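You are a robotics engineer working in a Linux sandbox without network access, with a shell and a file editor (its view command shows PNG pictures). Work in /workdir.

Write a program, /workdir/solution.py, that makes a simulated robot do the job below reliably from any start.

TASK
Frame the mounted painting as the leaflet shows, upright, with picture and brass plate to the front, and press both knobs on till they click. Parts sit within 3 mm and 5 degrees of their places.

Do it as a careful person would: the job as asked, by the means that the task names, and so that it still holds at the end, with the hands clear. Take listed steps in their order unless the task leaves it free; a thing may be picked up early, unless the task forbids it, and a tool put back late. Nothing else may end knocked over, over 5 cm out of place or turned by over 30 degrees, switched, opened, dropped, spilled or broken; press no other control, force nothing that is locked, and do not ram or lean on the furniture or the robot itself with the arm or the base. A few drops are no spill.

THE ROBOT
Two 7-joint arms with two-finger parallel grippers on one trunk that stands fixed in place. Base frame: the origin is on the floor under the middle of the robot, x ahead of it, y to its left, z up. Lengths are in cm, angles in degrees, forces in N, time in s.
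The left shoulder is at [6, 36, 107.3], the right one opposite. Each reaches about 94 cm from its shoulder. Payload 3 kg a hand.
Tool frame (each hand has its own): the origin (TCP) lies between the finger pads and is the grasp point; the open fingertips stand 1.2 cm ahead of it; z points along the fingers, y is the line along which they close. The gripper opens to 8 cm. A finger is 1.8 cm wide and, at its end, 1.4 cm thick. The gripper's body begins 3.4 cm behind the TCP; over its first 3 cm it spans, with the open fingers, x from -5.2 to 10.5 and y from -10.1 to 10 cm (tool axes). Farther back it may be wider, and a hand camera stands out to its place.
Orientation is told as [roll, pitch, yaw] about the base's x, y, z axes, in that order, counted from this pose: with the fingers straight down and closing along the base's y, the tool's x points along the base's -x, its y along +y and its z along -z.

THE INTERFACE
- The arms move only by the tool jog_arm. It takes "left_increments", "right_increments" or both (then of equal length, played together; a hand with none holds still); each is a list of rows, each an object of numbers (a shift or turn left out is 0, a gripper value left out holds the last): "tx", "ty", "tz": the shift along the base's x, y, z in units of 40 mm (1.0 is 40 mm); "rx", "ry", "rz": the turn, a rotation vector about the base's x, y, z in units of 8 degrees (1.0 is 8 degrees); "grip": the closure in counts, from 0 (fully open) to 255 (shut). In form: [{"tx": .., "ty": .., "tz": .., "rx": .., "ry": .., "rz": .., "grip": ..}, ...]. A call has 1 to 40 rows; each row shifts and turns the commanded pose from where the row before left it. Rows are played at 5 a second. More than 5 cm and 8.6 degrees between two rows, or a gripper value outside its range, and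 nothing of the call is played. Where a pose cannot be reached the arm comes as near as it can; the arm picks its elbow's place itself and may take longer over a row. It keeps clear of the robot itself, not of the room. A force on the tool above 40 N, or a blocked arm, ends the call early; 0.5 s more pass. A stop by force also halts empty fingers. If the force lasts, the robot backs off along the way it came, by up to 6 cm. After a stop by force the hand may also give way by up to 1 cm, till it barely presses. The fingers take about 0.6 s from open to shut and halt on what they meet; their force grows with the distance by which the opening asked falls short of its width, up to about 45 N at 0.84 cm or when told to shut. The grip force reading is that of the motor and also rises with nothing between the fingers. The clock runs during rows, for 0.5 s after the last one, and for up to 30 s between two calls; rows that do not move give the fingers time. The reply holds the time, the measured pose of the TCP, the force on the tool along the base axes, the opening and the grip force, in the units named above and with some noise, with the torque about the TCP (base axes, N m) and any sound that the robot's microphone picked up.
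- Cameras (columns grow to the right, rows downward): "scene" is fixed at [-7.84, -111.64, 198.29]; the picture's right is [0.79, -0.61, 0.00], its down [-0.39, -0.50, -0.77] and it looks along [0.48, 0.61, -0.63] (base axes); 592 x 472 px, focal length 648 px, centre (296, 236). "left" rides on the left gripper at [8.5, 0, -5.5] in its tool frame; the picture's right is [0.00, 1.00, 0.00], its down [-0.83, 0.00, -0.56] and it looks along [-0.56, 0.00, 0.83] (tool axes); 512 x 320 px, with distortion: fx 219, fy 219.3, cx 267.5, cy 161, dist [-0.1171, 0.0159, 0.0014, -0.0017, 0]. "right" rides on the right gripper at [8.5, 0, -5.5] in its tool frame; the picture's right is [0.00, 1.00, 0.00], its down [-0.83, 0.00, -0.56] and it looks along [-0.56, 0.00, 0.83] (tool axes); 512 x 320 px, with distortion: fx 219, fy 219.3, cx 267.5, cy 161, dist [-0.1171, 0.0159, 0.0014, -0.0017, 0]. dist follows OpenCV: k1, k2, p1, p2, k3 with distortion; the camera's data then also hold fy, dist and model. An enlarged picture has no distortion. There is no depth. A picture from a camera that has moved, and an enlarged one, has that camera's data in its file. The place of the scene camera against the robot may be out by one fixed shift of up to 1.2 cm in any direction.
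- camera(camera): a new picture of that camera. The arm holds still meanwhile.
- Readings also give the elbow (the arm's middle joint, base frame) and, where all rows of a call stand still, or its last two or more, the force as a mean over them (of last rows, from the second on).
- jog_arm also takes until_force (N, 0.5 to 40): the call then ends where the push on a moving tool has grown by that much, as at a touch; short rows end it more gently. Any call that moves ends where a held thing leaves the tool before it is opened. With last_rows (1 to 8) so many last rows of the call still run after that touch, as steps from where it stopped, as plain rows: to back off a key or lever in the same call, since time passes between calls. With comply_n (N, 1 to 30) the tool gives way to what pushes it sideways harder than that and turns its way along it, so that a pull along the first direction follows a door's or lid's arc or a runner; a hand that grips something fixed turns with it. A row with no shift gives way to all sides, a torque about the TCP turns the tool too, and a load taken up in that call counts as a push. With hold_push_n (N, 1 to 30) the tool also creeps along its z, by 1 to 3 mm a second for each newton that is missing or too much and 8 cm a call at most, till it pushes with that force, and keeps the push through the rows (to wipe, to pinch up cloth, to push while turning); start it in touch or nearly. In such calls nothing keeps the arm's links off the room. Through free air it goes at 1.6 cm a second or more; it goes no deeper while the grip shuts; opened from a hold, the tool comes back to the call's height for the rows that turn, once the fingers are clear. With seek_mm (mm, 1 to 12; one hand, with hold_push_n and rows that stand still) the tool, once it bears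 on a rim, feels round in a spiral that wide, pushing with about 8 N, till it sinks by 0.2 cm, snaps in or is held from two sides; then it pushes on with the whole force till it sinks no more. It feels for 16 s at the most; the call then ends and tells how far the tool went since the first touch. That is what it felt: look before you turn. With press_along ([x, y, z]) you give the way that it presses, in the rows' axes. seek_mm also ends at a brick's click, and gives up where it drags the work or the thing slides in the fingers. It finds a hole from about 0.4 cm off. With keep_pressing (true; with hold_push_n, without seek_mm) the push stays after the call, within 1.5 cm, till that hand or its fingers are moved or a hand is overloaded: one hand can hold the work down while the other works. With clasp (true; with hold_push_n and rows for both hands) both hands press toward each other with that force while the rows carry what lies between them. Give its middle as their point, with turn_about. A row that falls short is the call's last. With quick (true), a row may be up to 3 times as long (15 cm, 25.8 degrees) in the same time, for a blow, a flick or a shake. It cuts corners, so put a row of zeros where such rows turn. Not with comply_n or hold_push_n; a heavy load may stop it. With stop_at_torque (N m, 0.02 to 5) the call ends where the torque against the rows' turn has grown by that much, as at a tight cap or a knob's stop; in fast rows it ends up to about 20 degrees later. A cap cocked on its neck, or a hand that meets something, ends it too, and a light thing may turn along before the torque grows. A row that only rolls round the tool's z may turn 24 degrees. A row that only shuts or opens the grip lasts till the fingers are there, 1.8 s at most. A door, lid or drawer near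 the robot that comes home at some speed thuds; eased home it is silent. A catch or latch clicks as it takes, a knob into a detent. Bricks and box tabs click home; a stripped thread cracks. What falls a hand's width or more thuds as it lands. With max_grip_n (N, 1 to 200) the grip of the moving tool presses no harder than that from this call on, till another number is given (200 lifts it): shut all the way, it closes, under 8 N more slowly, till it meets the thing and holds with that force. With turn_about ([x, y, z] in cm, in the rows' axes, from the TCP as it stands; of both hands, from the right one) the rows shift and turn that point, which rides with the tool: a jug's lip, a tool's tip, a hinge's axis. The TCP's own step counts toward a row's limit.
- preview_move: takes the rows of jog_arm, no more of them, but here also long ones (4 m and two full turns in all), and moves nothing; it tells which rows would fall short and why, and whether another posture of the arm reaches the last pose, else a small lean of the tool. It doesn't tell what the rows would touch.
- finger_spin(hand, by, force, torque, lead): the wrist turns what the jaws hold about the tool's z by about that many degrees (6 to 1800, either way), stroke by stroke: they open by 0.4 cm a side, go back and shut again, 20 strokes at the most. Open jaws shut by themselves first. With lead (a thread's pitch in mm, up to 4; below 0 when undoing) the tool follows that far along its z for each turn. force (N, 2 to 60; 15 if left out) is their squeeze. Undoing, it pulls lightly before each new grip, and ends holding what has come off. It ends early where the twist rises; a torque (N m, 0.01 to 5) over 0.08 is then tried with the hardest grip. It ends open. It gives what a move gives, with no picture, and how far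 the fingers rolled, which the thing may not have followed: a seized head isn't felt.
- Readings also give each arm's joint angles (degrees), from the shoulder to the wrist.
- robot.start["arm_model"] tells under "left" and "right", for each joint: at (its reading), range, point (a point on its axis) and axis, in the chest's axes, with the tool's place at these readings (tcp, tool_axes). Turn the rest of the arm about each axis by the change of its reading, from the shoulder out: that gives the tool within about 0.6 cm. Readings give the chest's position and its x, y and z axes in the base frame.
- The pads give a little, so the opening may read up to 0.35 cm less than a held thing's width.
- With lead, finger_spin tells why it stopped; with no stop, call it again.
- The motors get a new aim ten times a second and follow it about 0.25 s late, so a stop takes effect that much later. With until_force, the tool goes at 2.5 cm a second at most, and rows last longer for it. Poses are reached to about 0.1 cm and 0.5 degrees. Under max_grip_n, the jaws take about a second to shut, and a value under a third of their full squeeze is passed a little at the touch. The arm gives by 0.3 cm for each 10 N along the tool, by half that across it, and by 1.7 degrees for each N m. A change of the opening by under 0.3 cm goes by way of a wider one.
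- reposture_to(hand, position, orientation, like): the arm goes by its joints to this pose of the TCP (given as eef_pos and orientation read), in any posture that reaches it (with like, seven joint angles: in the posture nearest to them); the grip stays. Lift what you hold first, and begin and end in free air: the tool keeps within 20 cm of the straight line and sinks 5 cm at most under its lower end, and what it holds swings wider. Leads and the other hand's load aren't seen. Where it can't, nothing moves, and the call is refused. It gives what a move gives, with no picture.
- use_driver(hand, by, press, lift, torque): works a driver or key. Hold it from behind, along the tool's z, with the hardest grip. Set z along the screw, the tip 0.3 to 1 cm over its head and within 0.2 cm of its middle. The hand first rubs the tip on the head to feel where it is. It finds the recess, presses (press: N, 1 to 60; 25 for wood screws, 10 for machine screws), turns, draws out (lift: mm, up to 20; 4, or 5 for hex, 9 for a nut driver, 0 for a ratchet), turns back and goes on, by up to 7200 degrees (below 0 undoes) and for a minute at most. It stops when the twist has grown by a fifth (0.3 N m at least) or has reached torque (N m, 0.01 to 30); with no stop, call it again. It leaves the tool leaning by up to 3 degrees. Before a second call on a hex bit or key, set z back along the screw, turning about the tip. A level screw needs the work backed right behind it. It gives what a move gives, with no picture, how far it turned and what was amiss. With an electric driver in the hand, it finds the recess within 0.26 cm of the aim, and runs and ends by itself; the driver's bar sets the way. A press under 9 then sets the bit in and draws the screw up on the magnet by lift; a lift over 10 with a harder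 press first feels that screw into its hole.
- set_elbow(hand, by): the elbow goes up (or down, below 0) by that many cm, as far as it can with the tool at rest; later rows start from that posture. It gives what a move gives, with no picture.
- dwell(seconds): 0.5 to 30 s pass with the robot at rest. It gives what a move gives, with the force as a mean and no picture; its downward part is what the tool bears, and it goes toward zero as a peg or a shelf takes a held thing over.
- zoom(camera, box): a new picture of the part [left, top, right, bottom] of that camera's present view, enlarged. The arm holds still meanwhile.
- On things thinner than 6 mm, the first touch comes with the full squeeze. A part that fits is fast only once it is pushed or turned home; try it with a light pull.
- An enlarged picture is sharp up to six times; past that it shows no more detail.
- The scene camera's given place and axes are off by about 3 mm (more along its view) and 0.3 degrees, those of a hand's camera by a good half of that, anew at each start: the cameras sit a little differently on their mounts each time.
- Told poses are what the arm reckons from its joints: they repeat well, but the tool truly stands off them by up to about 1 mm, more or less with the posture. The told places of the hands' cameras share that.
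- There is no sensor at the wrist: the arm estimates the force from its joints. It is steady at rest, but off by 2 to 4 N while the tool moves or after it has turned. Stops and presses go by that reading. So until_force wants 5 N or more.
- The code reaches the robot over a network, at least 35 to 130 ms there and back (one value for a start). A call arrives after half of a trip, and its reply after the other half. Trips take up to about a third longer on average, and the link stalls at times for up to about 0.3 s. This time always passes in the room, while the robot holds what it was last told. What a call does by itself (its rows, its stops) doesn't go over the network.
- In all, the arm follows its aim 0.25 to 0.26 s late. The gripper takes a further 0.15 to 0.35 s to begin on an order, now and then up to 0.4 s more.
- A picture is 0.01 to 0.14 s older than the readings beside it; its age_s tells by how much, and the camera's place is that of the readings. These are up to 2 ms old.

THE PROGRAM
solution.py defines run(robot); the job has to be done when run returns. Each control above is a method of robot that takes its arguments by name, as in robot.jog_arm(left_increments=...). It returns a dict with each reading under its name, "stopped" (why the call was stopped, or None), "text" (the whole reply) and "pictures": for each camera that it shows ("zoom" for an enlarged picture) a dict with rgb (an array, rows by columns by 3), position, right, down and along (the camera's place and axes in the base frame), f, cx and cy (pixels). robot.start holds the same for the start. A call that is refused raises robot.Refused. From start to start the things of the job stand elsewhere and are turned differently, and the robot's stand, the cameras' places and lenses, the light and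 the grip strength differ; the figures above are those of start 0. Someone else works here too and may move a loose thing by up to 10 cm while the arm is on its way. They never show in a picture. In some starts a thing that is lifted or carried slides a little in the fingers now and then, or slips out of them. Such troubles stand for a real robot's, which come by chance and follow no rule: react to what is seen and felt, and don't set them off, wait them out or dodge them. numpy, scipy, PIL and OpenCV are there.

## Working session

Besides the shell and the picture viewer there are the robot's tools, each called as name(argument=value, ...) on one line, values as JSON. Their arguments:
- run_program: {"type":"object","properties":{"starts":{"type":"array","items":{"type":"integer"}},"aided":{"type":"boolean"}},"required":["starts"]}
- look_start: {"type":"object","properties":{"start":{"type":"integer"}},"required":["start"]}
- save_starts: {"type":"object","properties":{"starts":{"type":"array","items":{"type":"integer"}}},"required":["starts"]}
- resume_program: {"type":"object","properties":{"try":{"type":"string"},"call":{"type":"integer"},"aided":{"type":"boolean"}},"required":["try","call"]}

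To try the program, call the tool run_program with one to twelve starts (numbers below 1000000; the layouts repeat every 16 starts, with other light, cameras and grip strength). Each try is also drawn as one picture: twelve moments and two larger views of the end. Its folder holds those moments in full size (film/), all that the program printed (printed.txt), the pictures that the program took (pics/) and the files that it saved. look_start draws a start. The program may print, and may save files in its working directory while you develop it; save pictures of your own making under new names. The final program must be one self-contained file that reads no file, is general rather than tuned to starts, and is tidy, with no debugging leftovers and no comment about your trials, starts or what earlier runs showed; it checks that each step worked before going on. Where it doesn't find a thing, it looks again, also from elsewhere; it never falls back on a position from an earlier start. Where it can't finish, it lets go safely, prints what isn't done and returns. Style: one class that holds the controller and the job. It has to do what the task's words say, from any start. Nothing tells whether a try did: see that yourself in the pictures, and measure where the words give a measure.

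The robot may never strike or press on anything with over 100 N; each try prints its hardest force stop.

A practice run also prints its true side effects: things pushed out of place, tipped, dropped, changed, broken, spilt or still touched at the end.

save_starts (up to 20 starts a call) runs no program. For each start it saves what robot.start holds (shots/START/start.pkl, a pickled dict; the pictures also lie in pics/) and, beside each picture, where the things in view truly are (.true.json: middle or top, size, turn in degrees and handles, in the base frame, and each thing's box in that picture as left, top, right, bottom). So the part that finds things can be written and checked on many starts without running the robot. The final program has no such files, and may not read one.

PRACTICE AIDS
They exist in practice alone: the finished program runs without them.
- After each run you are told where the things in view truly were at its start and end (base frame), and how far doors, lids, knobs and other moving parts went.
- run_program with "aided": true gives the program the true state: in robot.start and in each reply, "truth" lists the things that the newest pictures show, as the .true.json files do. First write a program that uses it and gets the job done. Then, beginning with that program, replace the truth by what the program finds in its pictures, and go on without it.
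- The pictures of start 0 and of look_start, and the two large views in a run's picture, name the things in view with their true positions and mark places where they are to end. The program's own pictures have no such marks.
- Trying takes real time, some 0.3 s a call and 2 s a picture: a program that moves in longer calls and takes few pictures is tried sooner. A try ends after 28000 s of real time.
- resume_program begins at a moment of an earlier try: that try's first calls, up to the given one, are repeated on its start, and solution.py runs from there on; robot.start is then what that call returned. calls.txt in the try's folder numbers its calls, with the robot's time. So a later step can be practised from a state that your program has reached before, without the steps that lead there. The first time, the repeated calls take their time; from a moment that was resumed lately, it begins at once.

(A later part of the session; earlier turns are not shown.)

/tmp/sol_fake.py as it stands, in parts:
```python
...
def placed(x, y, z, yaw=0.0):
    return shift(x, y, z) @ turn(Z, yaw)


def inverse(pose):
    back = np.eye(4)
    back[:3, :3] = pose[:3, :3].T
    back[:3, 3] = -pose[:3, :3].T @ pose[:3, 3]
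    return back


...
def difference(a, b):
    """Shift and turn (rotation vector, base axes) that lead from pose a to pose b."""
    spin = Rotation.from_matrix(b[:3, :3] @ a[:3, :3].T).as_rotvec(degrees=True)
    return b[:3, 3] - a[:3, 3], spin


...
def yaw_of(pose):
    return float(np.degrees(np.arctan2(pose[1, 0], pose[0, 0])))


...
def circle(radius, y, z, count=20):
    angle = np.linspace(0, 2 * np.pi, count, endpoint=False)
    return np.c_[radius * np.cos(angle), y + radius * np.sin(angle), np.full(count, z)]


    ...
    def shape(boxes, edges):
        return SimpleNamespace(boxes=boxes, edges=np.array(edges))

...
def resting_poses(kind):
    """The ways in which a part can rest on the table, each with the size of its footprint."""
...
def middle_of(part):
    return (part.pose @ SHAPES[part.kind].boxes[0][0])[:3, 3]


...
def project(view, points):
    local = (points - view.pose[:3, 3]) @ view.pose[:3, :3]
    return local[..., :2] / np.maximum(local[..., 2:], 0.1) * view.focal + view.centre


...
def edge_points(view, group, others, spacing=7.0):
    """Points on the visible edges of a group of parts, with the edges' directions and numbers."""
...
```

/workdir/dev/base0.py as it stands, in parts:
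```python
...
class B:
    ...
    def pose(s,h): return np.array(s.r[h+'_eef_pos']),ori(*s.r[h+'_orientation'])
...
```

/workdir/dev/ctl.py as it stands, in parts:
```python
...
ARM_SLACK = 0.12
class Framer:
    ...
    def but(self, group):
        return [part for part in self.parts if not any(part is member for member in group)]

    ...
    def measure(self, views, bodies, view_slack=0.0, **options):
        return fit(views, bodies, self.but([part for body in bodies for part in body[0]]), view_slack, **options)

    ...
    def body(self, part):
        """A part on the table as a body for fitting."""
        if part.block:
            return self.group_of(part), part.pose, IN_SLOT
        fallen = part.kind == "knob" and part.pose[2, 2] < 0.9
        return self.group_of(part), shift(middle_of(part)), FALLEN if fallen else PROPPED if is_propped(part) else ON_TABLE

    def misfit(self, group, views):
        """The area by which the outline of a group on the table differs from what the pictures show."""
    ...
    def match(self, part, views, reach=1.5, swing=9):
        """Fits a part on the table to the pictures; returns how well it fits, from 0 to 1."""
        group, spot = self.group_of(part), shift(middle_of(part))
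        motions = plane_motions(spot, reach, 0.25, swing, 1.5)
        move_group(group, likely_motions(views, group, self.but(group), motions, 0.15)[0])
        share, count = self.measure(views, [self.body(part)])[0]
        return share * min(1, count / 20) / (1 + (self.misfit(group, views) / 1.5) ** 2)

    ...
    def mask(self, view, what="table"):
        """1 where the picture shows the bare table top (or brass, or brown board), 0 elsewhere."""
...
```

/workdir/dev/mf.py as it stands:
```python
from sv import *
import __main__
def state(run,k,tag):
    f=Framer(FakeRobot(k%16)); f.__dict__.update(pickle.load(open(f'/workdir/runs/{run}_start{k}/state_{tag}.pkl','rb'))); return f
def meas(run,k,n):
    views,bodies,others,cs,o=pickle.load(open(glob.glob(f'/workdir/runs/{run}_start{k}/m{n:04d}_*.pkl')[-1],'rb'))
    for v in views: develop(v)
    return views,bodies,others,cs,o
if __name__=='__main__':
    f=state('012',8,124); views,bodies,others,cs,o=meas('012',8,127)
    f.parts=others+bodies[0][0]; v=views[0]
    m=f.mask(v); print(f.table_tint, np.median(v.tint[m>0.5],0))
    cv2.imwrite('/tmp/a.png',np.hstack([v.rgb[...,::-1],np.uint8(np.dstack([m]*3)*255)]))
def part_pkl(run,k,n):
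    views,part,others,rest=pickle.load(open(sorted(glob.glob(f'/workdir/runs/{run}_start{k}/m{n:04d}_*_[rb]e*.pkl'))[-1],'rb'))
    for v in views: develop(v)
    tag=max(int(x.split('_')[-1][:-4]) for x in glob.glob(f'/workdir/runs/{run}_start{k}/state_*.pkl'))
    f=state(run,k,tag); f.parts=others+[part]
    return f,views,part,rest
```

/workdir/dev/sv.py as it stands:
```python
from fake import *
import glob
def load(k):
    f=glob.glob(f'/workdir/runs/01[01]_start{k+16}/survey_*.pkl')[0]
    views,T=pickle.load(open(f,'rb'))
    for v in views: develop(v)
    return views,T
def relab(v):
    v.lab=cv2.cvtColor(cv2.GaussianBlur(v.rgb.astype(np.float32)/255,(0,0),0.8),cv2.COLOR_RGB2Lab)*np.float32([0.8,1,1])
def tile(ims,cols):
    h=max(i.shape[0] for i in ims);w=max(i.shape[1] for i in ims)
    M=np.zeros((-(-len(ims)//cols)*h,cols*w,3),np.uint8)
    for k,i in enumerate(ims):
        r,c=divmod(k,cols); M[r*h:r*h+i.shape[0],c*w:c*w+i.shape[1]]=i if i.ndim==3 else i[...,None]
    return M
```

```bash
cd /workdir/dev; ./lg 028 86 0 545 170 | grep -v "fit m\|settled\|STATE" | grep -v "knob\|rail" | head -130
```

```text
[1 0s] CAL left [ 0.07 0.07 0.03 0. -0. -0.1 ]
[2 0s] CAL right [ 0.14 -0.14 -0.13 0. 0. 0.06]
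[72 190s] m0072_003_plinth_refind 0.75 [0.12 0.03 0. 0. 0. 0.18] up 1.0
[72 190s] examined plinth [ 80.71 -16.35 76.2 ] turned 0 up 1.0 [0.98, 0.87, 0.9, 0.96, 0.67, 0.74]
[77 197s] m0077_004_post_refind 0.9 [-0. 0. -0. -0. -0. -0.01] up 0.0
[77 197s] examined post [ 73.8 -35.97 76.6 ] turned 0 up 0.0 [0.9, 0.9, 0.1, 0.69, 0.04, 0.9]
[106 246s] m0106_008_post_refind 0.44 [-0. 0. -0. 0. 0. 0.01] up 0.0
[106 246s] examined post [74.1 -0.67 76.6 ] turned 90 up 0.0 [0.38, 0.17, 0.31, 0.26, 0.37, 0.45]
[115 271s] jog right {'uf': 9} [61.99, -13.16, 76.59] F [0.7, 2.3, -0.5] w 5.6 []
[122 280s] jog right {'uf': 9} [63.95, -49.97, 79.11] F [-0.6, 0.8, 1.0] w 3.55 []
[123 283s] jog right {'uf': 6} [63.94, -49.95, 76.58] F [1.1, -2.5, -0.4] w 3.55 ['stopped in row 9 (right hand): TOUCH
[126 285s] parked [ 63.96 -50. 75.7 ]
[126 285s] === park post [74.1 -0.67 76.6 ]
[126 285s] grip post right (0, 0) [-0.45 0. 12.5 ] 2.4
[131 295s] m0131_012_post_refind 0.89 [ 0.43 -0.01 0. 0. -0. 0.32] up 0.0
[133 300s] jog right {'uf': 9} [70.97, -0.84, 77.08] F [1.1, -0.2, 2.2] w 4.25 []
[134 300s] m0134_013_post_still 1.0 140 [ 0. -0. -0. -0. 0. -0.08]
[135 302s] hold right post at [-0.48 -0. 12.55] z [ 1. 0. -0.] w 2.18 tool [70.97 -0.81 77.08] q [ 19. 58. 13. 75. -15. 48. -144.]
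[141 313s] jog right {'uf': 9} [66.59, -64.7, 79.6] F [1.0, -0.2, 0.2] w 2.18 []
[142 315s] jog right {'uf': 6} [66.64, -64.75, 77.08] F [-2.1, 0.2, 4.1] w 2.18 []
[145 317s] m0145_014_post_refind 0.93 [ 0.05 0.08 0. -0. -0. 0.3 ] up -0.0
[145 317s] parked [ 70.03 -65.97 76.6 ]
[152 331s] jog right {'uf': 9} [70.64, -18.68, 76.6] F [0.1, 1.0, 1.2] w 4.19 []
[158 341s] jog right {'uf': 9} [67.94, -42.05, 79.04] F [-0.9, 0.5, -0.2] w 2.03 []
[159 343s] jog right {'uf': 6} [68.03, -42.08, 76.54] F [1.3, 0.1, 2.1] w 2.03 []
[162 346s] parked [ 68.06 -42.13 76.1 ]
[167 359s] jog right {'uf': 9} [71.2, -7.54, 76.56] F [0.0, -0.9, 1.4] w 4.22 []
[174 368s] jog right {'uf': 9} [71.98, -40.09, 78.98] F [0.7, -0.6, -1.7] w 2.0 []
[175 370s] jog right {'uf': 6} [71.98, -40.09, 76.55] F [-1.6, 0.6, 3.5] w 2.0 []
[178 373s] parked [ 71.97 -40.03 76.1 ]
[182 378s] m0182_021_plinth_refind 0.92 [ 0.05 -0.01 -0. 0. 0. -0.11] up 1.0
[184 382s] jog right {'uf': 9} [80.7, -16.35, 79.56] F [0.1, 2.4, 1.6] w 8.0 []
[185 382s] m0185_022_plinth_still 0.93 186 [ 0.02 0.02 -0. 0. 0. 0.05]
[186 384s] jog right {'uf': 6} [80.71, -16.33, 78.62] F [-0.6, -1.7, -1.8] w 8.0 ['stopped in row 7 (right hand): TOUCH
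[187 386s] jog right {'hold_push_n': 12} [80.8, -16.32, 78.62] F [-3.9, -2.5, 11.9] w 7.98 []
[188 392s] jog right {'hold_push_n': 12} [64.23, -9.04, 78.62] F [1.4, -3.1, 12.8] w 8.0 []
[190 394s] m0190_023_plinth_refind 0.94 [ 0.3 -0.28 -0. 0. 0. -2.51] up 1.0
[190 394s] === install post
[190 394s] grip post right (0, 0) [-0.45 0. 3.5 ] 1.4
[193 399s] m0193_024_post_refind 1.0 [ 0. -0.03 0. 0. 0. -0.13] up 0.0
[195 403s] jog right {'uf': 9} [68.32, -35.96, 77.08] F [-0.1, -0.3, 0.0] w 4.2 []
[196 403s] m0196_025_post_still 0.81 85 [ 0.02 -0.03 -0. 0. -0. 0.4 ]
[197 405s] hold right post at [-0.45 0. 3.53] z [1. 0. 0.] w 2.18 tool [ 68.33 -35.95 77.05] q [ 1. 40. -1. 109. 1. 31. 0.]
[203 417s] m0203_026_post_best 1.06 [-0.06 -0.01 0.15 0. -0.06 -0. ] 
[204 417s] ribbing (np.float64(1.0), np.float64(0.003493919841074217))
[208 422s] m0208_027_post_best 0.92 [ 0.02 -0. -0.06 0. 0.05 0. ] 
[210 425s] jog left {'uf': 9} [71.94, -1.82, 104.51] F [0.9, 1.4, 0.1] w 5.69 []
[211 426s] hold left post at [ 0. 0.01 17.47] z [ 0. -0. -1.] w 3.19 tool [ 71.94 -1.83 104.49] q [18. 34. 8. 79. 28. 57. 31.]
[225 446s] m0225_028_post_best 0.81 [-0.01 -0.01 -0.19 0.02 -0.08 -0. ] 
[227 450s] jog left {'uf': 8} [64.8, -2.27, 97.35] F [-0.9, -2.1, 1.3] w 3.19 []
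[230 450s] m0230_030_post_best 0.86 [ 0.13 0.01 0.04 -0.02 -0.08 -0. ] 
[234 458s] jog left {'uf': 6} [64.73, -2.32, 96.03] F [-0.2, 0.8, 1.2] w 3.19 []
[234 458s] TAP post left [0. 0.] in depth 0.65 foot [ 0.02 -0.01] [ 0.09 -0.23 0.02]
[235 462s] jog left {'uf': 22} [64.79, -2.4, 94.79] F [-1.7, 0.6, 17.3] w 3.19 []
[239 465s] m0239_033_post_best 0.98 [0.01 0. 0.01 0.06 0.13 0.01] 
[239 465s] seat post [0.98 0.01]
[239 465s] === install post
[239 465s] grip post right (0, 0) [-0.45 0. 8.5 ] 1.6
[248 482s] m0248_034_post_refind 1.0 [ 1.08 -0.41 -0. -0. 0. -0.08] up 0.0
[250 487s] jog right {'uf': 9} [71.64, -66.52, 77.09] F [1.2, -0.1, 0.4] w 4.19 []
[251 487s] m0251_035_post_still 0.66 62 [-0.17 0.09 -0. 0. 0. 0.08]
[252 488s] hold right post at [-0.5 0. 8.45] z [ 1. 0. -0.01] w 2.18 tool [ 71.65 -66.52 77.1 ] q [ -34. 55. 12. 80. -14. 46. -178.]
[260 502s] m0260_036_post_best 0.65 [ 0.92 0. -3.64 -0. 6.36 -0. ] NOTE slid
[261 502s] ribbing (np.float64(1.0), np.float64(0.018226560600789306))
[267 513s] m0267_037_post_best 0.45 [-2.54 0. -3.75 0. 4.68 0. ] NOTE slid
[269 516s] jog left {'uf': 9} [74.56, 2.11, 107.06] F [0.1, 0.3, -1.1] w 5.71 ['stopped in row 5 (left hand): TOUCH
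[270 517s] TROUBLE the left hand missed the post ['install', 'install', 'present', 'fetch', 'hand_over']
[285 541s] === install post
[290 549s] m0290_038_post_best 0.41 [ 0.58 0. 0.7 0. -3.42 -0. ] NOTE slid
[296 558s] m0296_039_post_best 0.56 [ 1.15 -0. 2.07 -0. 2.69 0. ] NOTE slid
[297 558s] ribbing (np.float64(-1.0), np.float64(0.03677243744439691))
[301 565s] m0301_040_post_best 0.35 [ 0.28 0. 2.29 -0. -4.65 -0. ] NOTE slid
[303 568s] jog left {'uf': 9} [71.28, -9.85, 100.2] F [-0.9, 0.2, 2.2] w 5.69 []
[306 572s] TROUBLE the left hand missed the post ['install', 'install', 'present', 'fetch', 'hand_over']
[320 596s] === install post
[323 601s] m0323_041_post_best 0.65 [-0.29 -0. -1. -0. 3.68 0. ] NOTE slid
[324 601s] ribbing (np.float64(-1.0), np.float64(0.02360919973779299))
[328 609s] m0328_042_post_best 0.44 [ 1.87 -0. -3.64 -0. 2.18 0. ] NOTE slid
[330 612s] jog left {'uf': 9} [74.14, -8.8, 107.57] F [-0.3, -1.4, 0.2] w 5.66 []
[333 616s] TROUBLE the left hand missed the post ['install', 'install', 'present', 'fetch', 'hand_over']
[347 638s] === install post
[351 644s] m0351_043_post_best 0.68 [ 3.56 0. 6.36 0. -24.1 -0. ] NOTE slid
[352 644s] ribbing (np.float64(-1.0), np.float64(0.25068597996201847))
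[354 648s] TROUBLE the hands find no way to pass the post ['install', 'present', 'fetch', 'hand_over', 'meet']
[365 664s] === install post
[369 670s] m0369_044_post_best 0.63 [-2.69 -0. 1.17 0. -1.51 -0. ] NOTE slid
[370 670s] ribbing (np.float64(1.0), np.float64(0.40603159651095844))
[377 680s] m0377_045_post_best 0.96 [-0.12 -0.04 -0.49 0.01 1.62 -0.03] 
[379 683s] jog left {'uf': 9} [69.45, -3.8, 110.58] F [-0.6, 1.7, 1.0] w 4.69 []
[380 685s] hold left post at [0.31 0. 5.56] z [-1. 0. -0.] w 2.18 tool [ 69.46 -3.8 110.56] q [ 8. 44. 10. 80. 96. 93. -128.]
[391 703s] m0391_046_post_best 0.72 [-2.48 -0. -2.91 -0. 10.03 0. ] NOTE slid
[392 703s] ribbing (np.float64(1.0), np.float64(0.054794347660515254))
[395 706s] m0395_047_post_best 0.67 [-0.28 -0. 0.33 -0. -1.16 0. ] 
[397 709s] jog right {'uf': 9} [67.85, 3.29, 106.56] F [0.2, -0.7, 0.0] w 5.68 []
[400 714s] TROUBLE the right hand missed the post ['install', 'install', 'present', 'fetch', 'hand_over']
[415 736s] === install post
[419 742s] m0419_048_post_best 0.56 [ 2.58 -0. -0.81 0. -8.3 -0. ] NOTE slid
[420 742s] ribbing (np.float64(-1.0), np.float64(0.011661232883301866))
[424 747s] m0424_049_post_best 0.68 [ 2.57 0. 1.41 0. -0.45 0. ] NOTE slid
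[426 750s] jog right {'uf': 9} [66.01, 5.76, 110.93] F [1.3, 0.9, -1.1] w 5.69 ['stopped in row 7 (right hand): TOUCH
[427 752s] TROUBLE the right hand missed the post ['install', 'install', 'present', 'fetch', 'hand_over']
[441 776s] === install post
[445 785s] m0445_050_post_best 0.56 [-1.08 0. -1.43 -0. 16.02 -0. ] NOTE slid
[446 785s] ribbing (np.float64(-1.0), np.float64(0.06737048587992815))
[450 790s] m0450_051_post_best 0.42 [ 2.14 -0.01 1.77 -0. -18.3 -0.01] NOTE slid
[452 793s] jog right {'uf': 9} [75.65, -21.81, 107.04] F [-0.5, -0.4, 0.5] w 5.69 []
[455 797s] TROUBLE the right hand missed the post ['install', 'install', 'present', 'fetch', 'hand_over']
[469 818s] === install post
[474 826s] m0474_052_post_best 0.66 [ 0.42 -0. 1.69 -0. -6.46 -0.01] NOTE slid
[475 826s] ribbing (np.float64(-1.0), np.float64(0.6320447322973056))
[480 834s] m0480_053_post_best 0.65 [ 2.25 -0. -0.4 0. 0.27 0. ] NOTE slid
[482 838s] jog right {'uf': 9} [68.07, 6.84, 110.87] F [-0.4, -0.5, 0.2] w 5.69 []
[483 839s] hold right post at [ 0. -0.02 17.44] z [-0. 0.2 -0.98] w 3.19 tool [ 68.08 6.85 110.91] q [ 19. 36. 14. 66. 21. 74. -161.]
[502 868s] m0502_054_post_best 0.73 [-0.16 -0.01 -0.09 0.02 -0.31 -0. ] 
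[504 872s] jog right {'uf': 8} [64.13, -16.18, 97.21] F [0.0, -0.6, 0.0] w 3.19 []
[507 872s] m0507_056_post_best 0.75 [ 0.51 -0.01 1.84 0.01 0.31 -0. ] NOTE slid
[509 876s] jog right {'uf': 8} [64.07, -16.16, 99.28] F [-0.4, 1.5, -0.2] w 3.19 []
[512 876s] m0512_058_post_best 0.68 [-0.28 -0.01 -2.09 0.02 0.44 0. ] NOTE slid
[515 881s] jog right {'uf': 8} [64.06, -16.36, 97.25] F [0.4, -0.4, 0.2] w 3.19 []
[518 881s] m0518_060_post_best 0.78 [ 0.01 -0.02 -0.08 0.03 -0.45 -0. ] 
[521 888s] jog right {'uf': 6} [64.14, -16.25, 95.92] F [-0.9, 0.0, -1.4] w 3.19 []
[521 888s] TAP post right [0. 0.] in depth 0.66 foot [-0.01 -0.03] [0.11 0.1 0.31]
[522 892s] jog right {'uf': 22} [64.27, -16.17, 94.72] F [-0.1, 0.2, 17.5] w 3.19 []
[526 895s] m0526_063_post_best 0.38 [ 0. -0.01 0.44 0.1 -0.15 0. ] 
[526 895s] seat post [0.38 0.44]
[532 905s] m0532_065_post_best 0.36 [ 0.04 0.06 -0.48 -0.14 0.09 -0.01] 
[532 905s] seat post [ 0.36 -0.48]
[532 905s] TROUBLE the post is not in its place ['install', 'install', 'confirm']
```

```bash
cd /workdir/runs/028_start67; ls m0082* m0140* m0143* ; python3 -c "
import cv2,numpy as np
a=cv2.imread('m0082_004_post_refind.jpg'); b=cv2.imread('m0140_009_post_refind.jpg'); print(a.shape,b.shape)
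w=max(a.shape[1],b.shape[1]); cv2.imwrite('/tmp/a.png',np.vstack([np.pad(x,((0,0),(0,w-x.shape[1]),(0,0))) for x in (a,b)]))"
```

```text
m0082_004_post_refind.jpg
m0082_004_post_refind.pkl
m0140_009_post_refind.jpg
m0140_009_post_refind.pkl
m0143_010_post_refind.jpg
m0143_010_post_refind.pkl
(320, 1024, 3) (320, 1024, 3)
```

View /tmp/a.png

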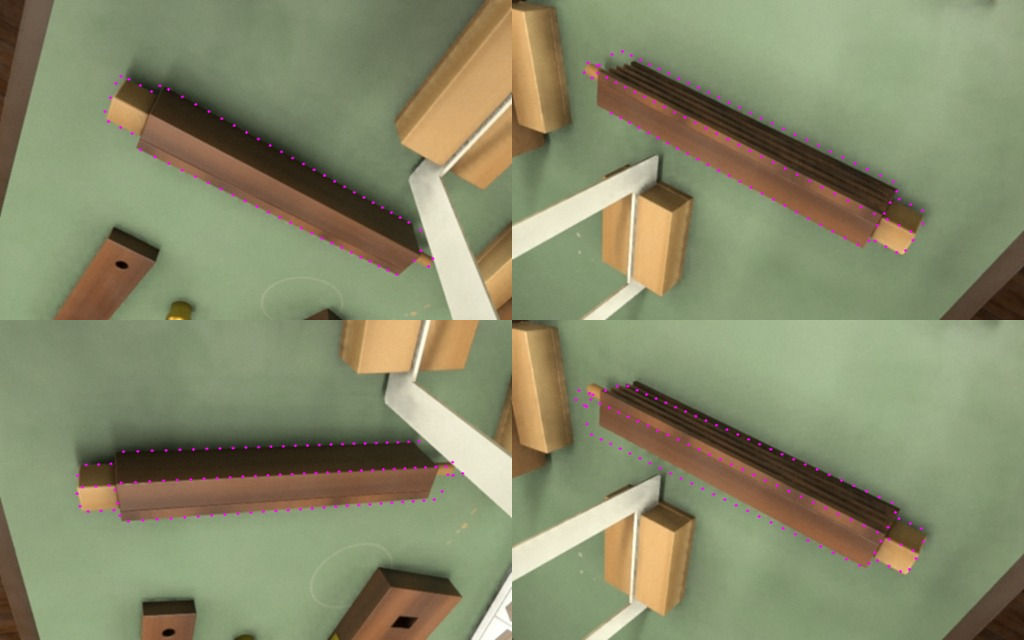

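```bash
cd /workdir/dev; export OMP_NUM_THREADS=1 OPENBLAS_NUM_THREADS=1; grep -h SURVEY ../runs/028_start86/log.txt | cut -c1-30; cat > k10.py <<'E'
from mf import *
run,k,n=sys.argv[1],int(sys.argv[2]),int(sys.argv[3])
f,views,part,rest=part_pkl(run,k,n)
print([p.kind for p in f.parts],f.table_tint)
c=eval(sys.argv[4])
best=None
for rest,_ in resting_poses('post'):
    part.pose=placed(c[0],c[1],75,c[2]+90)@rest
    q=f.match(part,views); sh=f.measure(views,[f.body(part)])[0]
    print(round(q,2),sh,round(f.misfit([part],views),2),middle_of(part),part.pose[:3,2])
    if best is None or sh[0]>best[0]: best=(sh[0],part.pose)
part.pose=best[1]
ims=[]
for w in views:
    im=w.rgb[:,:,::-1].copy()
    for u in project(w,edge_points(w,[part],f.but([part]),6.)[0]): cv2.circle(im,(int(u[0]*8),int(u[1]*8)),5,(255,0,255),-1,cv2.LINE_AA,3)
    ims+=[im,np.uint8(f.mask(w)*255)]
cv2.imwrite(sys.argv[5],tile(ims,2))
E
python3 k10.py 028 67 82 "(70.9,2.6,-87)" /tmp/a.png; python3 k10.py 028 86 106 "(75.9,-0.7,-90)" /tmp/b.png
```

```text
[25 37s] SURVEY 9 [('leaflet',
[46 100s] SURVEY 11 [('leaflet
[66 158s] SURVEY 11 [('leaflet
[285 541s] SURVEY 11 [('leafle
[320 596s] SURVEY 11 [('leafle
[347 638s] SURVEY 11 [('leafle
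[365 664s] SURVEY 11 [('leafle
[415 736s] SURVEY 11 [('leafle
[441 776s] SURVEY 11 [('leafle
[469 818s] SURVEY 11 [('leafle
[557 941s] SURVEY 10 [('leafle
[577 993s] SURVEY 12 [('leafle
[596 1046s] SURVEY 12 [('leafl
[619 1102s] SURVEY 12 [('leafl
[638 1153s] SURVEY 12 [('leafl
[659 1208s] SURVEY 12 [('leafl
[681 1265s] SURVEY 12 [('leafl
[700 1315s] SURVEY 12 [('leafl
[721 1379s] SURVEY 15 [('leafl
[761 1467s] SURVEY 15 [('leafl
[789 1536s] SURVEY 15 [('leafl
['leaflet', 'plinth', 'block', 'block', 'pane', 'mount', 'post', 'rail', 'knob', 'knob', 'block', 'board', 'block', 'painting', 'post'] {'right': array([0.11, 0.24], dtype=float32), 'left': array([0.1 , 0.25], dtype=float32)}
0.55 (np.float64(0.546652308998586), 327) 0.0 [70.72  2.73 76.6 ] [ 1.    0.07 -0.  ]
0.15 (np.float64(0.5867036726744485), 316) 2.68 [70.68  2.94 76.1 ] [ 1.    0.07 -0.  ]
0.4 (np.float64(0.44137680827944886), 331) 0.4 [70.65  2.72 76.6 ] [-1.   -0.06 -0.  ]
0.04 (np.float64(0.38109509346569176), 314) 4.78 [70.98  2.78 76.1 ] [-0.99 -0.16 -0.  ]
['leaflet', 'plinth', 'block', 'pane', 'post', 'rail', 'knob', 'knob', 'block', 'mount', 'post'] {'right': array([0.08, 0.34], dtype=float32), 'left': array([0.11, 0.29], dtype=float32)}
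0.36 (np.float64(0.8535350649399157), 271) 1.76 [75.68 -0.65 76.6 ] [1. 0. 0.]
0.16 (np.float64(0.4062654418486191), 258) 1.99 [75.68 -0.59 76.1 ] [1.   0.02 0.  ]
0.2 (np.float64(0.6952217012594605), 270) 2.42 [75.66 -0.65 76.6 ] [-1. -0.  0.]
0.02 (np.float64(0.27440913021470886), 276) 5.46 [76.   -0.27 76.1 ] [-1.   -0.09  0.  ]
```

View /tmp/a.png

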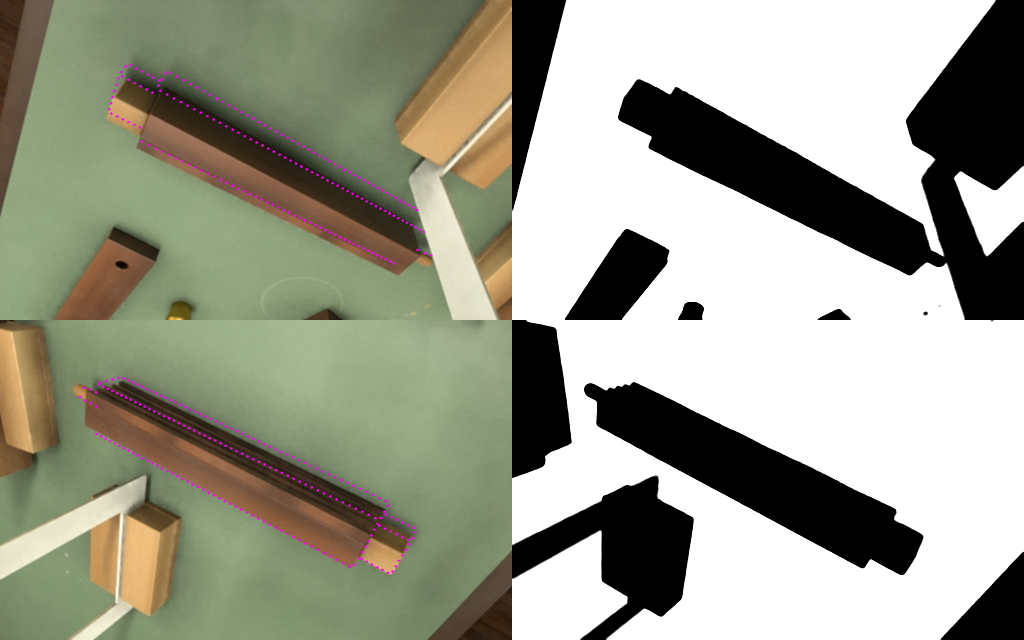

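View /tmp/b.png

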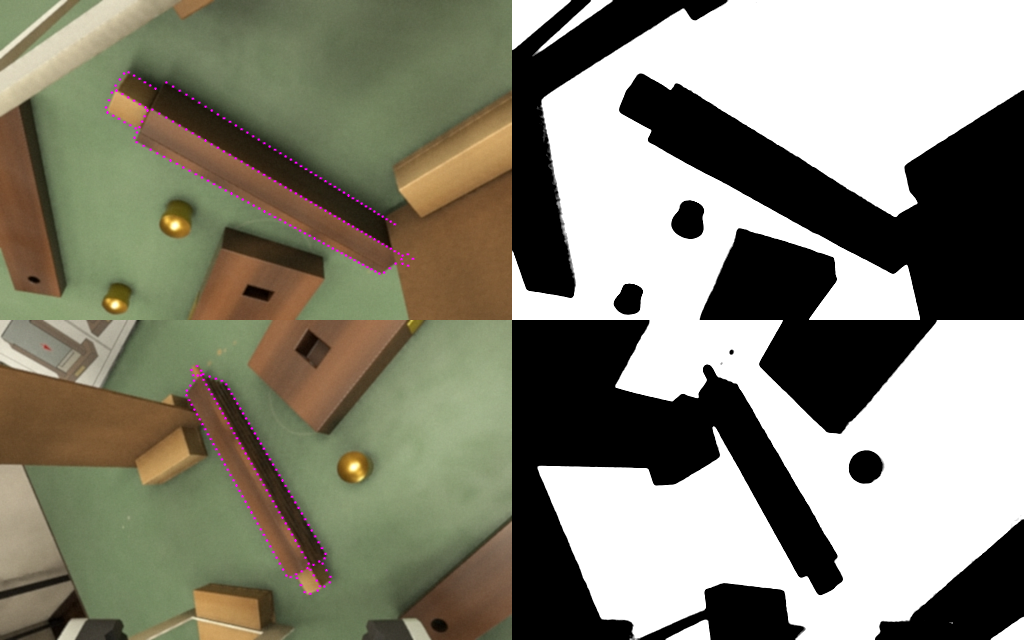

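```bash
cd /workdir/dev; export OMP_NUM_THREADS=1 OPENBLAS_NUM_THREADS=1; cat > k11.py <<'E'
from mf import *
ims=[]
for n in (82,140):
    f,views,part,rest=part_pkl('028',67,n)
    rest=resting_poses('post')[0][0]
    part.pose=placed(70.9,2.6,75,3)@rest
    print('match',f.match(part,views),middle_of(part),yaw_of(part.pose@inverse(rest)))
    P=part.pose
    for w in views:
        im=w.rgb[:,:,::-1].copy()
        for u in project(w,edge_points(w,[part],f.but([part]),6.)[0]): cv2.circle(im,(int(u[0]*8),int(u[1]*8)),5,(255,0,255),-1,cv2.LINE_AA,3)
        ims+=[im]
    for v in views:
        part.pose=placed(70.9,2.6,75,3)@rest
        print('  single',f.match(part,[v]),middle_of(part),yaw_of(part.pose@inverse(rest)),v.pose[:3,3])
    part.pose=placed(70.9,2.6,75,3)@rest; print('  from truth',f.measure(views,[f.body(part)]),middle_of(part))
    part.pose=placed(70.9,2.6,75,3)@rest; vp=[v.pose for v in views];print('  slack',f.measure(views,[f.body(part)],ARM_SLACK),middle_of(part),[np.r_[difference(a,v.pose)] for a,v in zip(vp,views)])
cv2.imwrite('/tmp/a.png',tile(ims,2))
E
python3 k11.py; grep CAL ../runs/0{23,28}_start67/log.txt
```

```text
match 0.5504126743441932 [70.73  2.73 76.6 ] 3.76101949523245
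  single 0.869605575041069 [70.83  2.52 76.6 ] 3.4003636194292746 [62.13 15.18 97.63]
  single 0.8505000597177093 [70.72  2.73 76.6 ] 3.749178860419663 [ 62.11 -10.    97.69]
  from truth [(np.float64(0.5504126743441932), 328)] [70.73  2.72 76.6 ]
  slack [(np.float64(0.9859529238251418), 325)] [70.79  2.63 76.6 ] [array([-0.03,  0.15,  0.18,  0.11,  0.07,  0.1 ]), array([ 0.04, -0.15,  0.21, -0.1 ,  0.01, -0.12])]
match 0.5972854573324561 [70.71  2.75 76.6 ] 3.790976177848035
  single 0.9152472770917112 [70.77  2.47 76.6 ] 3.3925913363552627 [62.28 15.28 97.72]
  single 0.8256873192448689 [70.71  2.74 76.6 ] 3.748586985046022 [ 62.25 -10.    97.71]
  from truth [(np.float64(0.6060491947427424), 337)] [70.7   2.75 76.6 ]
  slack [(np.float64(0.9931106328614466), 334)] [70.75  2.62 76.6 ] [array([-0.  ,  0.18,  0.16,  0.12,  0.06,  0.09]), array([ 0.01, -0.18,  0.22, -0.11,  0.01, -0.1 ])]
../runs/023_start67/log.txt:[1 0s] CAL left [ 0.   -0.23  0.12  0.    0.    0.03]
../runs/023_start67/log.txt:[2 0s] CAL right [ 0.18 -0.15  0.14  0.    0.    0.08]
../runs/028_start67/log.txt:[1 0s] CAL left [ 0.   -0.23  0.12  0.    0.    0.03]
../runs/028_start67/log.txt:[2 0s] CAL right [ 0.18 -0.15  0.14  0.    0.    0.08]
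```

View /tmp/a.png

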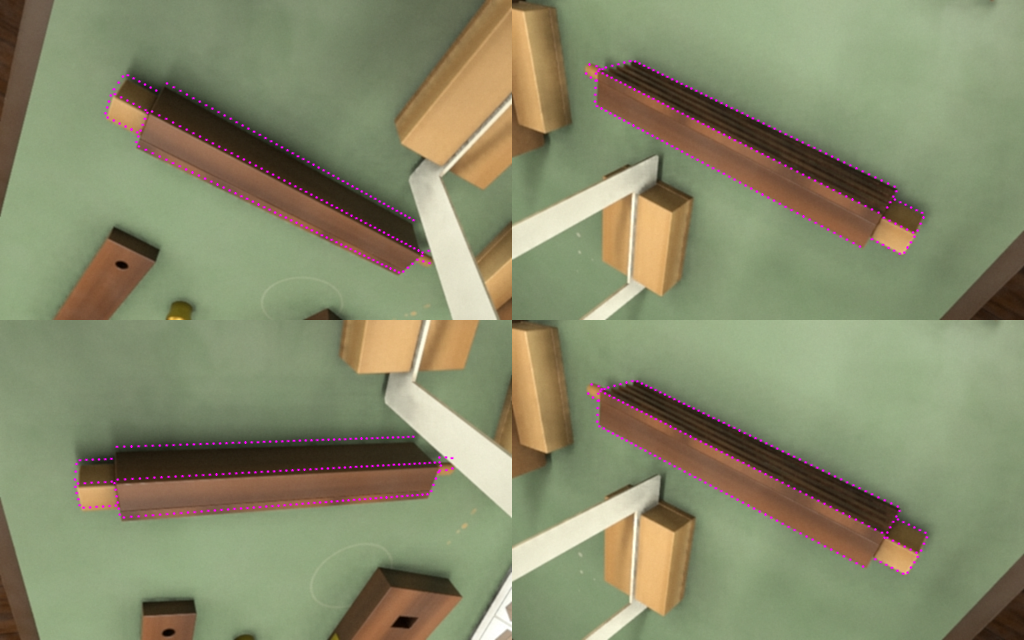

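```bash
cd /workdir/dev; export OMP_NUM_THREADS=1 OPENBLAS_NUM_THREADS=1; ./lg 028 84 495 690 190 | grep -v "settled\|STATE\|fit m" | head -80; ls ../runs/028_start84/m05[45]*jpg
```

```text
[496 837s] jog left {'uf': 6} [65.03, -8.03, 110.78] F [-0.3, 0.7, -0.8] w 0.13 []
[497 840s] jog left {'uf': 8} [65.11, -8.61, 110.01] F [-1.2, -0.3, -0.4] w 0.13 []
[500 840s] m0500_080_mount_best 1.07 [ 0.35 0. 0.01 0. 0.24 -0. ] 
[500 840s] TAP mount left [-0.03 0.03] in depth 0.86 foot [0.04 0.1 ] [-0.16 -0.2 0.17]
[501 847s] jog left {'uf': 9} [65.19, -8.74, 96.8] F [0.9, -0.2, 1.6] w 0.13 []
[506 850s] m0506_085_mount_best 1.01 [-0. -0.03 0.11 0.04 0.08 -0.04] 
[506 850s] seat mount [1.01 0.11]
[506 850s] === install pane
[506 850s] grip pane right (0, 0) [ 0. 0. 15.1] 0.9
[514 862s] m0514_086_pane_refind 0.75 [ 0.05 0.13 0. 0.04 -0.2 -1.32] up 1.0
[516 867s] jog right {'uf': 9} [71.52, -44.21, 90.64] F [-1.8, 1.3, -0.3] w 3.21 []
[517 867s] m0517_087_pane_still 0.73 107 [ 0. -0.01 0. 0.07 -0.35 0.02]
[518 868s] hold right pane at [-0. -0.12 15.07] z [-0. 0. -1.] w 0.15 tool [ 71.53 -44.21 90.63] q [ -8. 29. 0. 104. 1. 45. -109.]
[530 886s] m0530_088_pane_best 0.99 [ 0.59 -0.01 0.04 0. 0.04 -0.01] 
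[532 889s] jog right {'uf': 8} [64.48, -8.04, 110.92] F [0.3, -0.2, 0.1] w 0.15 []
[535 889s] m0535_090_pane_best 1.02 [ 0.21 -0. 0.18 -0. 0.26 0. ] 
[544 900s] jog right {'uf': 6} [64.48, -8.76, 110.17] F [0.4, 1.1, -0.2] w 0.15 []
[545 903s] jog right {'uf': 8} [64.46, -8.17, 109.45] F [-0.8, -1.0, -1.8] w 0.15 []
[548 903s] m0548_092_pane_best 1.08 [ 0.27 0. 0.14 -0.01 -0.06 -0. ] 
[548 903s] TAP pane right [0. 0.] in depth 0.84 foot [-0.03 -0.02] [0. 0.17 0.12]
[549 909s] jog right {'uf': 9} [64.49, -8.11, 96.66] F [-0.1, 1.5, 0.0] w 0.15 []
[550 909s] NOTE wedged
[551 914s] TROUBLE the pane jams in its grooves ['install', 'install', 'push_home']
[564 935s] SURVEY 15 [('leaflet', [103.5, -24.8, 88.2]), ('block', [78.0, -42.9, 76.1]), ('rail', [60.0, -32.1, 75.7]), ('plinth', [65.5, -8.2, 76.1]), ('block', [71.2, 9.4, 76.3]), ('block'
[564 935s] === install pane
[572 945s] m0572_096_pane_best 1.07 [ 0.39 -0.01 0.13 0. -0.02 -0. ] 
[574 949s] jog right {'uf': 8} [64.51, -7.92, 111.0] F [-1.6, 0.2, -0.7] w 0.15 []
[577 949s] m0577_098_pane_best 1.06 [ 0.27 0.01 0.17 -0.01 0.42 -0. ] 
[586 960s] jog right {'uf': 6} [64.53, -8.59, 110.26] F [-0.6, 0.3, 0.4] w 0.15 []
[587 963s] jog right {'uf': 8} [64.44, -8.09, 109.47] F [-0.8, -1.2, -2.0] w 0.15 []
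[590 963s] m0590_100_pane_best 1.06 [ 0.26 -0. 0.04 -0. 0.04 -0. ] 
[590 963s] TAP pane right [0. 0.] in depth 0.69 foot [0.04 0.03] [ 0.88 -0.23 -0.1 ]
[591 970s] jog right {'uf': 9} [64.46, -7.87, 96.57] F [0.1, 0.8, -1.4] w 0.15 []
[592 970s] NOTE wedged
[593 974s] TROUBLE the pane jams in its grooves ['install', 'install', 'push_home']
[612 1006s] SURVEY 15 [('leaflet', [103.5, -24.8, 88.2]), ('block', [78.0, -42.9, 76.1]), ('rail', [60.0, -32.1, 75.7]), ('plinth', [65.5, -8.2, 76.1]), ('block', [71.2, 9.4, 76.3]), ('block
[612 1006s] === install pane
[619 1015s] m0619_104_pane_best 1.07 [ 0.29 -0.01 0.1 0. 0.46 -0. ] 
[621 1018s] jog right {'uf': 8} [64.36, -7.98, 110.96] F [1.3, 2.6, -1.3] w 0.15 []
[624 1018s] m0624_106_pane_best 1.06 [ 0.26 -0.01 0.13 0. 0.13 -0. ] 
[629 1026s] jog right {'uf': 6} [64.33, -8.56, 110.19] F [1.3, 0.1, 0.3] w 0.15 []
[630 1029s] jog right {'uf': 8} [64.47, -8.15, 109.53] F [0.0, -0.3, 0.0] w 0.15 []
[633 1029s] m0633_108_pane_best 1.06 [ 0.29 0.01 0.01 -0.01 -0.03 0.01] 
[633 1029s] TAP pane right [0. 0.] in depth 0.67 foot [-0.06 -0.07] [ 0.6 0.33 -0.08]
[634 1035s] jog right {'uf': 9} [64.49, -7.94, 96.54] F [1.6, 1.5, -1.2] w 0.15 []
[635 1035s] NOTE wedged
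[636 1040s] TROUBLE the pane jams in its grooves ['install', 'install', 'push_home']
[652 1063s] SURVEY 15 [('leaflet', [103.5, -24.8, 88.2]), ('block', [78.0, -42.9, 76.1]), ('rail', [60.0, -32.1, 75.7]), ('plinth', [65.5, -8.3, 76.1]), ('block', [71.2, 9.4, 76.3]), ('block
[652 1063s] === install pane
[659 1071s] m0659_112_pane_best 1.05 [-0.07 -0.01 0.03 0.02 0.04 -0.01] 
[661 1075s] jog right {'uf': 8} [64.47, -8.04, 110.89] F [0.5, -1.9, 1.4] w 0.15 []
[664 1075s] m0664_114_pane_best 1.08 [-0.04 -0.02 0.08 0.02 -0.02 -0.01] 
[671 1085s] jog right {'uf': 6} [64.37, -8.65, 110.26] F [-0.6, -0.7, -0.8] w 0.15 []
[672 1087s] jog right {'uf': 8} [64.42, -7.95, 109.54] F [0.1, -2.4, 0.7] w 0.15 []
[675 1087s] m0675_116_pane_best 1.07 [-0. -0.01 -0.04 0. 0.12 -0.01] 
[675 1087s] TAP pane right [0. 0.] in depth 0.7 foot [-0. -0.03] [ 0.06 -0.08 -0.13]
[676 1094s] jog right {'uf': 9} [64.42, -7.91, 96.53] F [-0.3, 0.6, -0.8] w 0.15 []
[681 1096s] m0681_121_pane_best 1.08 [-0.04 0. 0.09 -0.01 -0.03 -0. ] 
[681 1096s] seat pane [1.08 0.09]
[681 1096s] === install rail
[681 1096s] grip rail right (0, 0) [0. 0. 1.5] 0.2
[690 1124s] m0690_122_rail_refind 0.85 [ 0.04 0.17 0. 0. -0. -0.08] up 1.0
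../runs/028_start84/m0548_092_pane_best.jpg
../runs/028_start84/m0548_093_pane.jpg
../runs/028_start84/m0548_094_post.jpg
../runs/028_start84/m0550_095_post.jpg
```

```bash
cd /workdir/dev; ./lg 028 84 530 552 260 | grep "fit m"; ./lg 028 84 672 681 260 | grep "fit m"; cd ../runs/028_start84; python3 -c "
import cv2,numpy as np,glob
L=[cv2.imread(x) for x in ['m0548_093_pane.jpg','m0550_095_post.jpg']+glob.glob('m0592*post.jpg')+glob.glob('m0677*post.jpg')]
print([x.shape for x in L])
cv2.imwrite('/tmp/a.png',np.vstack([np.pad(x,((0,0),(0,1536-x.shape[1]),(0,0))) for x in (L[0],np.hstack(L[1:]))]))"
```

```text
[530 886s] fit m0530_089_pane [('pane', 0.97, 95, ([ 0.01, 0.16, 0.18, 0.2 , -0.01, 0.01])), ('plinth', 0.94, 437, ([-0.01, 0.16, -0. , 0.11, -0.08, -0.5 ]))] [([ 0.02, 0.05, 0.06, 0.17, -0.19, 0.09])]
[535 889s] fit m0535_091_pane [('pane', 0.99, 102, ([ 0.01, 0.24, 0.11, 0.08, -0.01, 0.01])), ('plinth', 0.94, 447, ([ 0.02, 0.02, -0.04, 0.17, -0.05, 0.14]))] [([ 0.08, 0.09, 0.05, 0.17, -0.15, 0.12])]
[548 903s] fit m0548_093_pane [('pane', 0.75, 98, ([ 0.01, 0.3 , 0.2 , -0.23, 0. , 0. ])), ('plinth', 0.91, 449, ([-0.04, 0.01, 0.02, 0.24, -0.06, 0.1 ]))] [([ 0.2 , 0.06, -0.03, 0.12, -0.09, 0.14])]
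[548 903s] fit m0548_094_post [('post', 0.89, 81, ([ 0.02, -0.04, -0. , -0.18, -0.07, -1.15])), ('post', 0.93, 85, ([ 0.01, 0.01, -0. , 0.06, -0.02, -0.08]))] 
[550 909s] fit m0550_095_post [('post', 0.87, 89, ([-0.07, -0.23, -0. , -0.21, -0.72, -1.5 ])), ('post', 0.47, 33, ([ 0. , -0.01, -0. , 2.78, 0.24, -0.11]))] 
[675 1087s] fit m0675_117_pane [('pane', 1.0, 108, ([ 0. , -0.02, 0.09, 0.03, -0. , 0. ])), ('plinth', 0.92, 561, ([ 0.01, 0.01, -0.02, 0.17, -0.13, -0.03]))] [([-0.01, 0.08, 0.03, 0.03, -0.12, -0.2 ])]
[675 1087s] fit m0675_118_post [('post', 0.96, 101, ([ 0.04, -0.03, -0. , -0.16, -0.11, -1.61])), ('post', 0.96, 97, ([ 0. , 0. , -0. , 0.07, -0.06, -0.5 ]))] 
[677 1094s] fit m0677_119_post [('post', 0.94, 89, ([-0.04, -0.02, -0. , -0.28, -0.55, -1.96])), ('post', 1.0, 46, ([-0. , -0. , -0. , -0.28, 0.01, 1.16]))] 
[681 1096s] fit m0681_120_plinth [('plinth', 0.92, 618, ([-0.02, -0.01, -0. , -0.06, 0.08, 0.03]))] [([ 0.01, 0.02, 0.04, -0. , -0.05, -0.07])]
[(320, 1024, 3), (320, 512, 3), (320, 512, 3), (320, 512, 3)]
```

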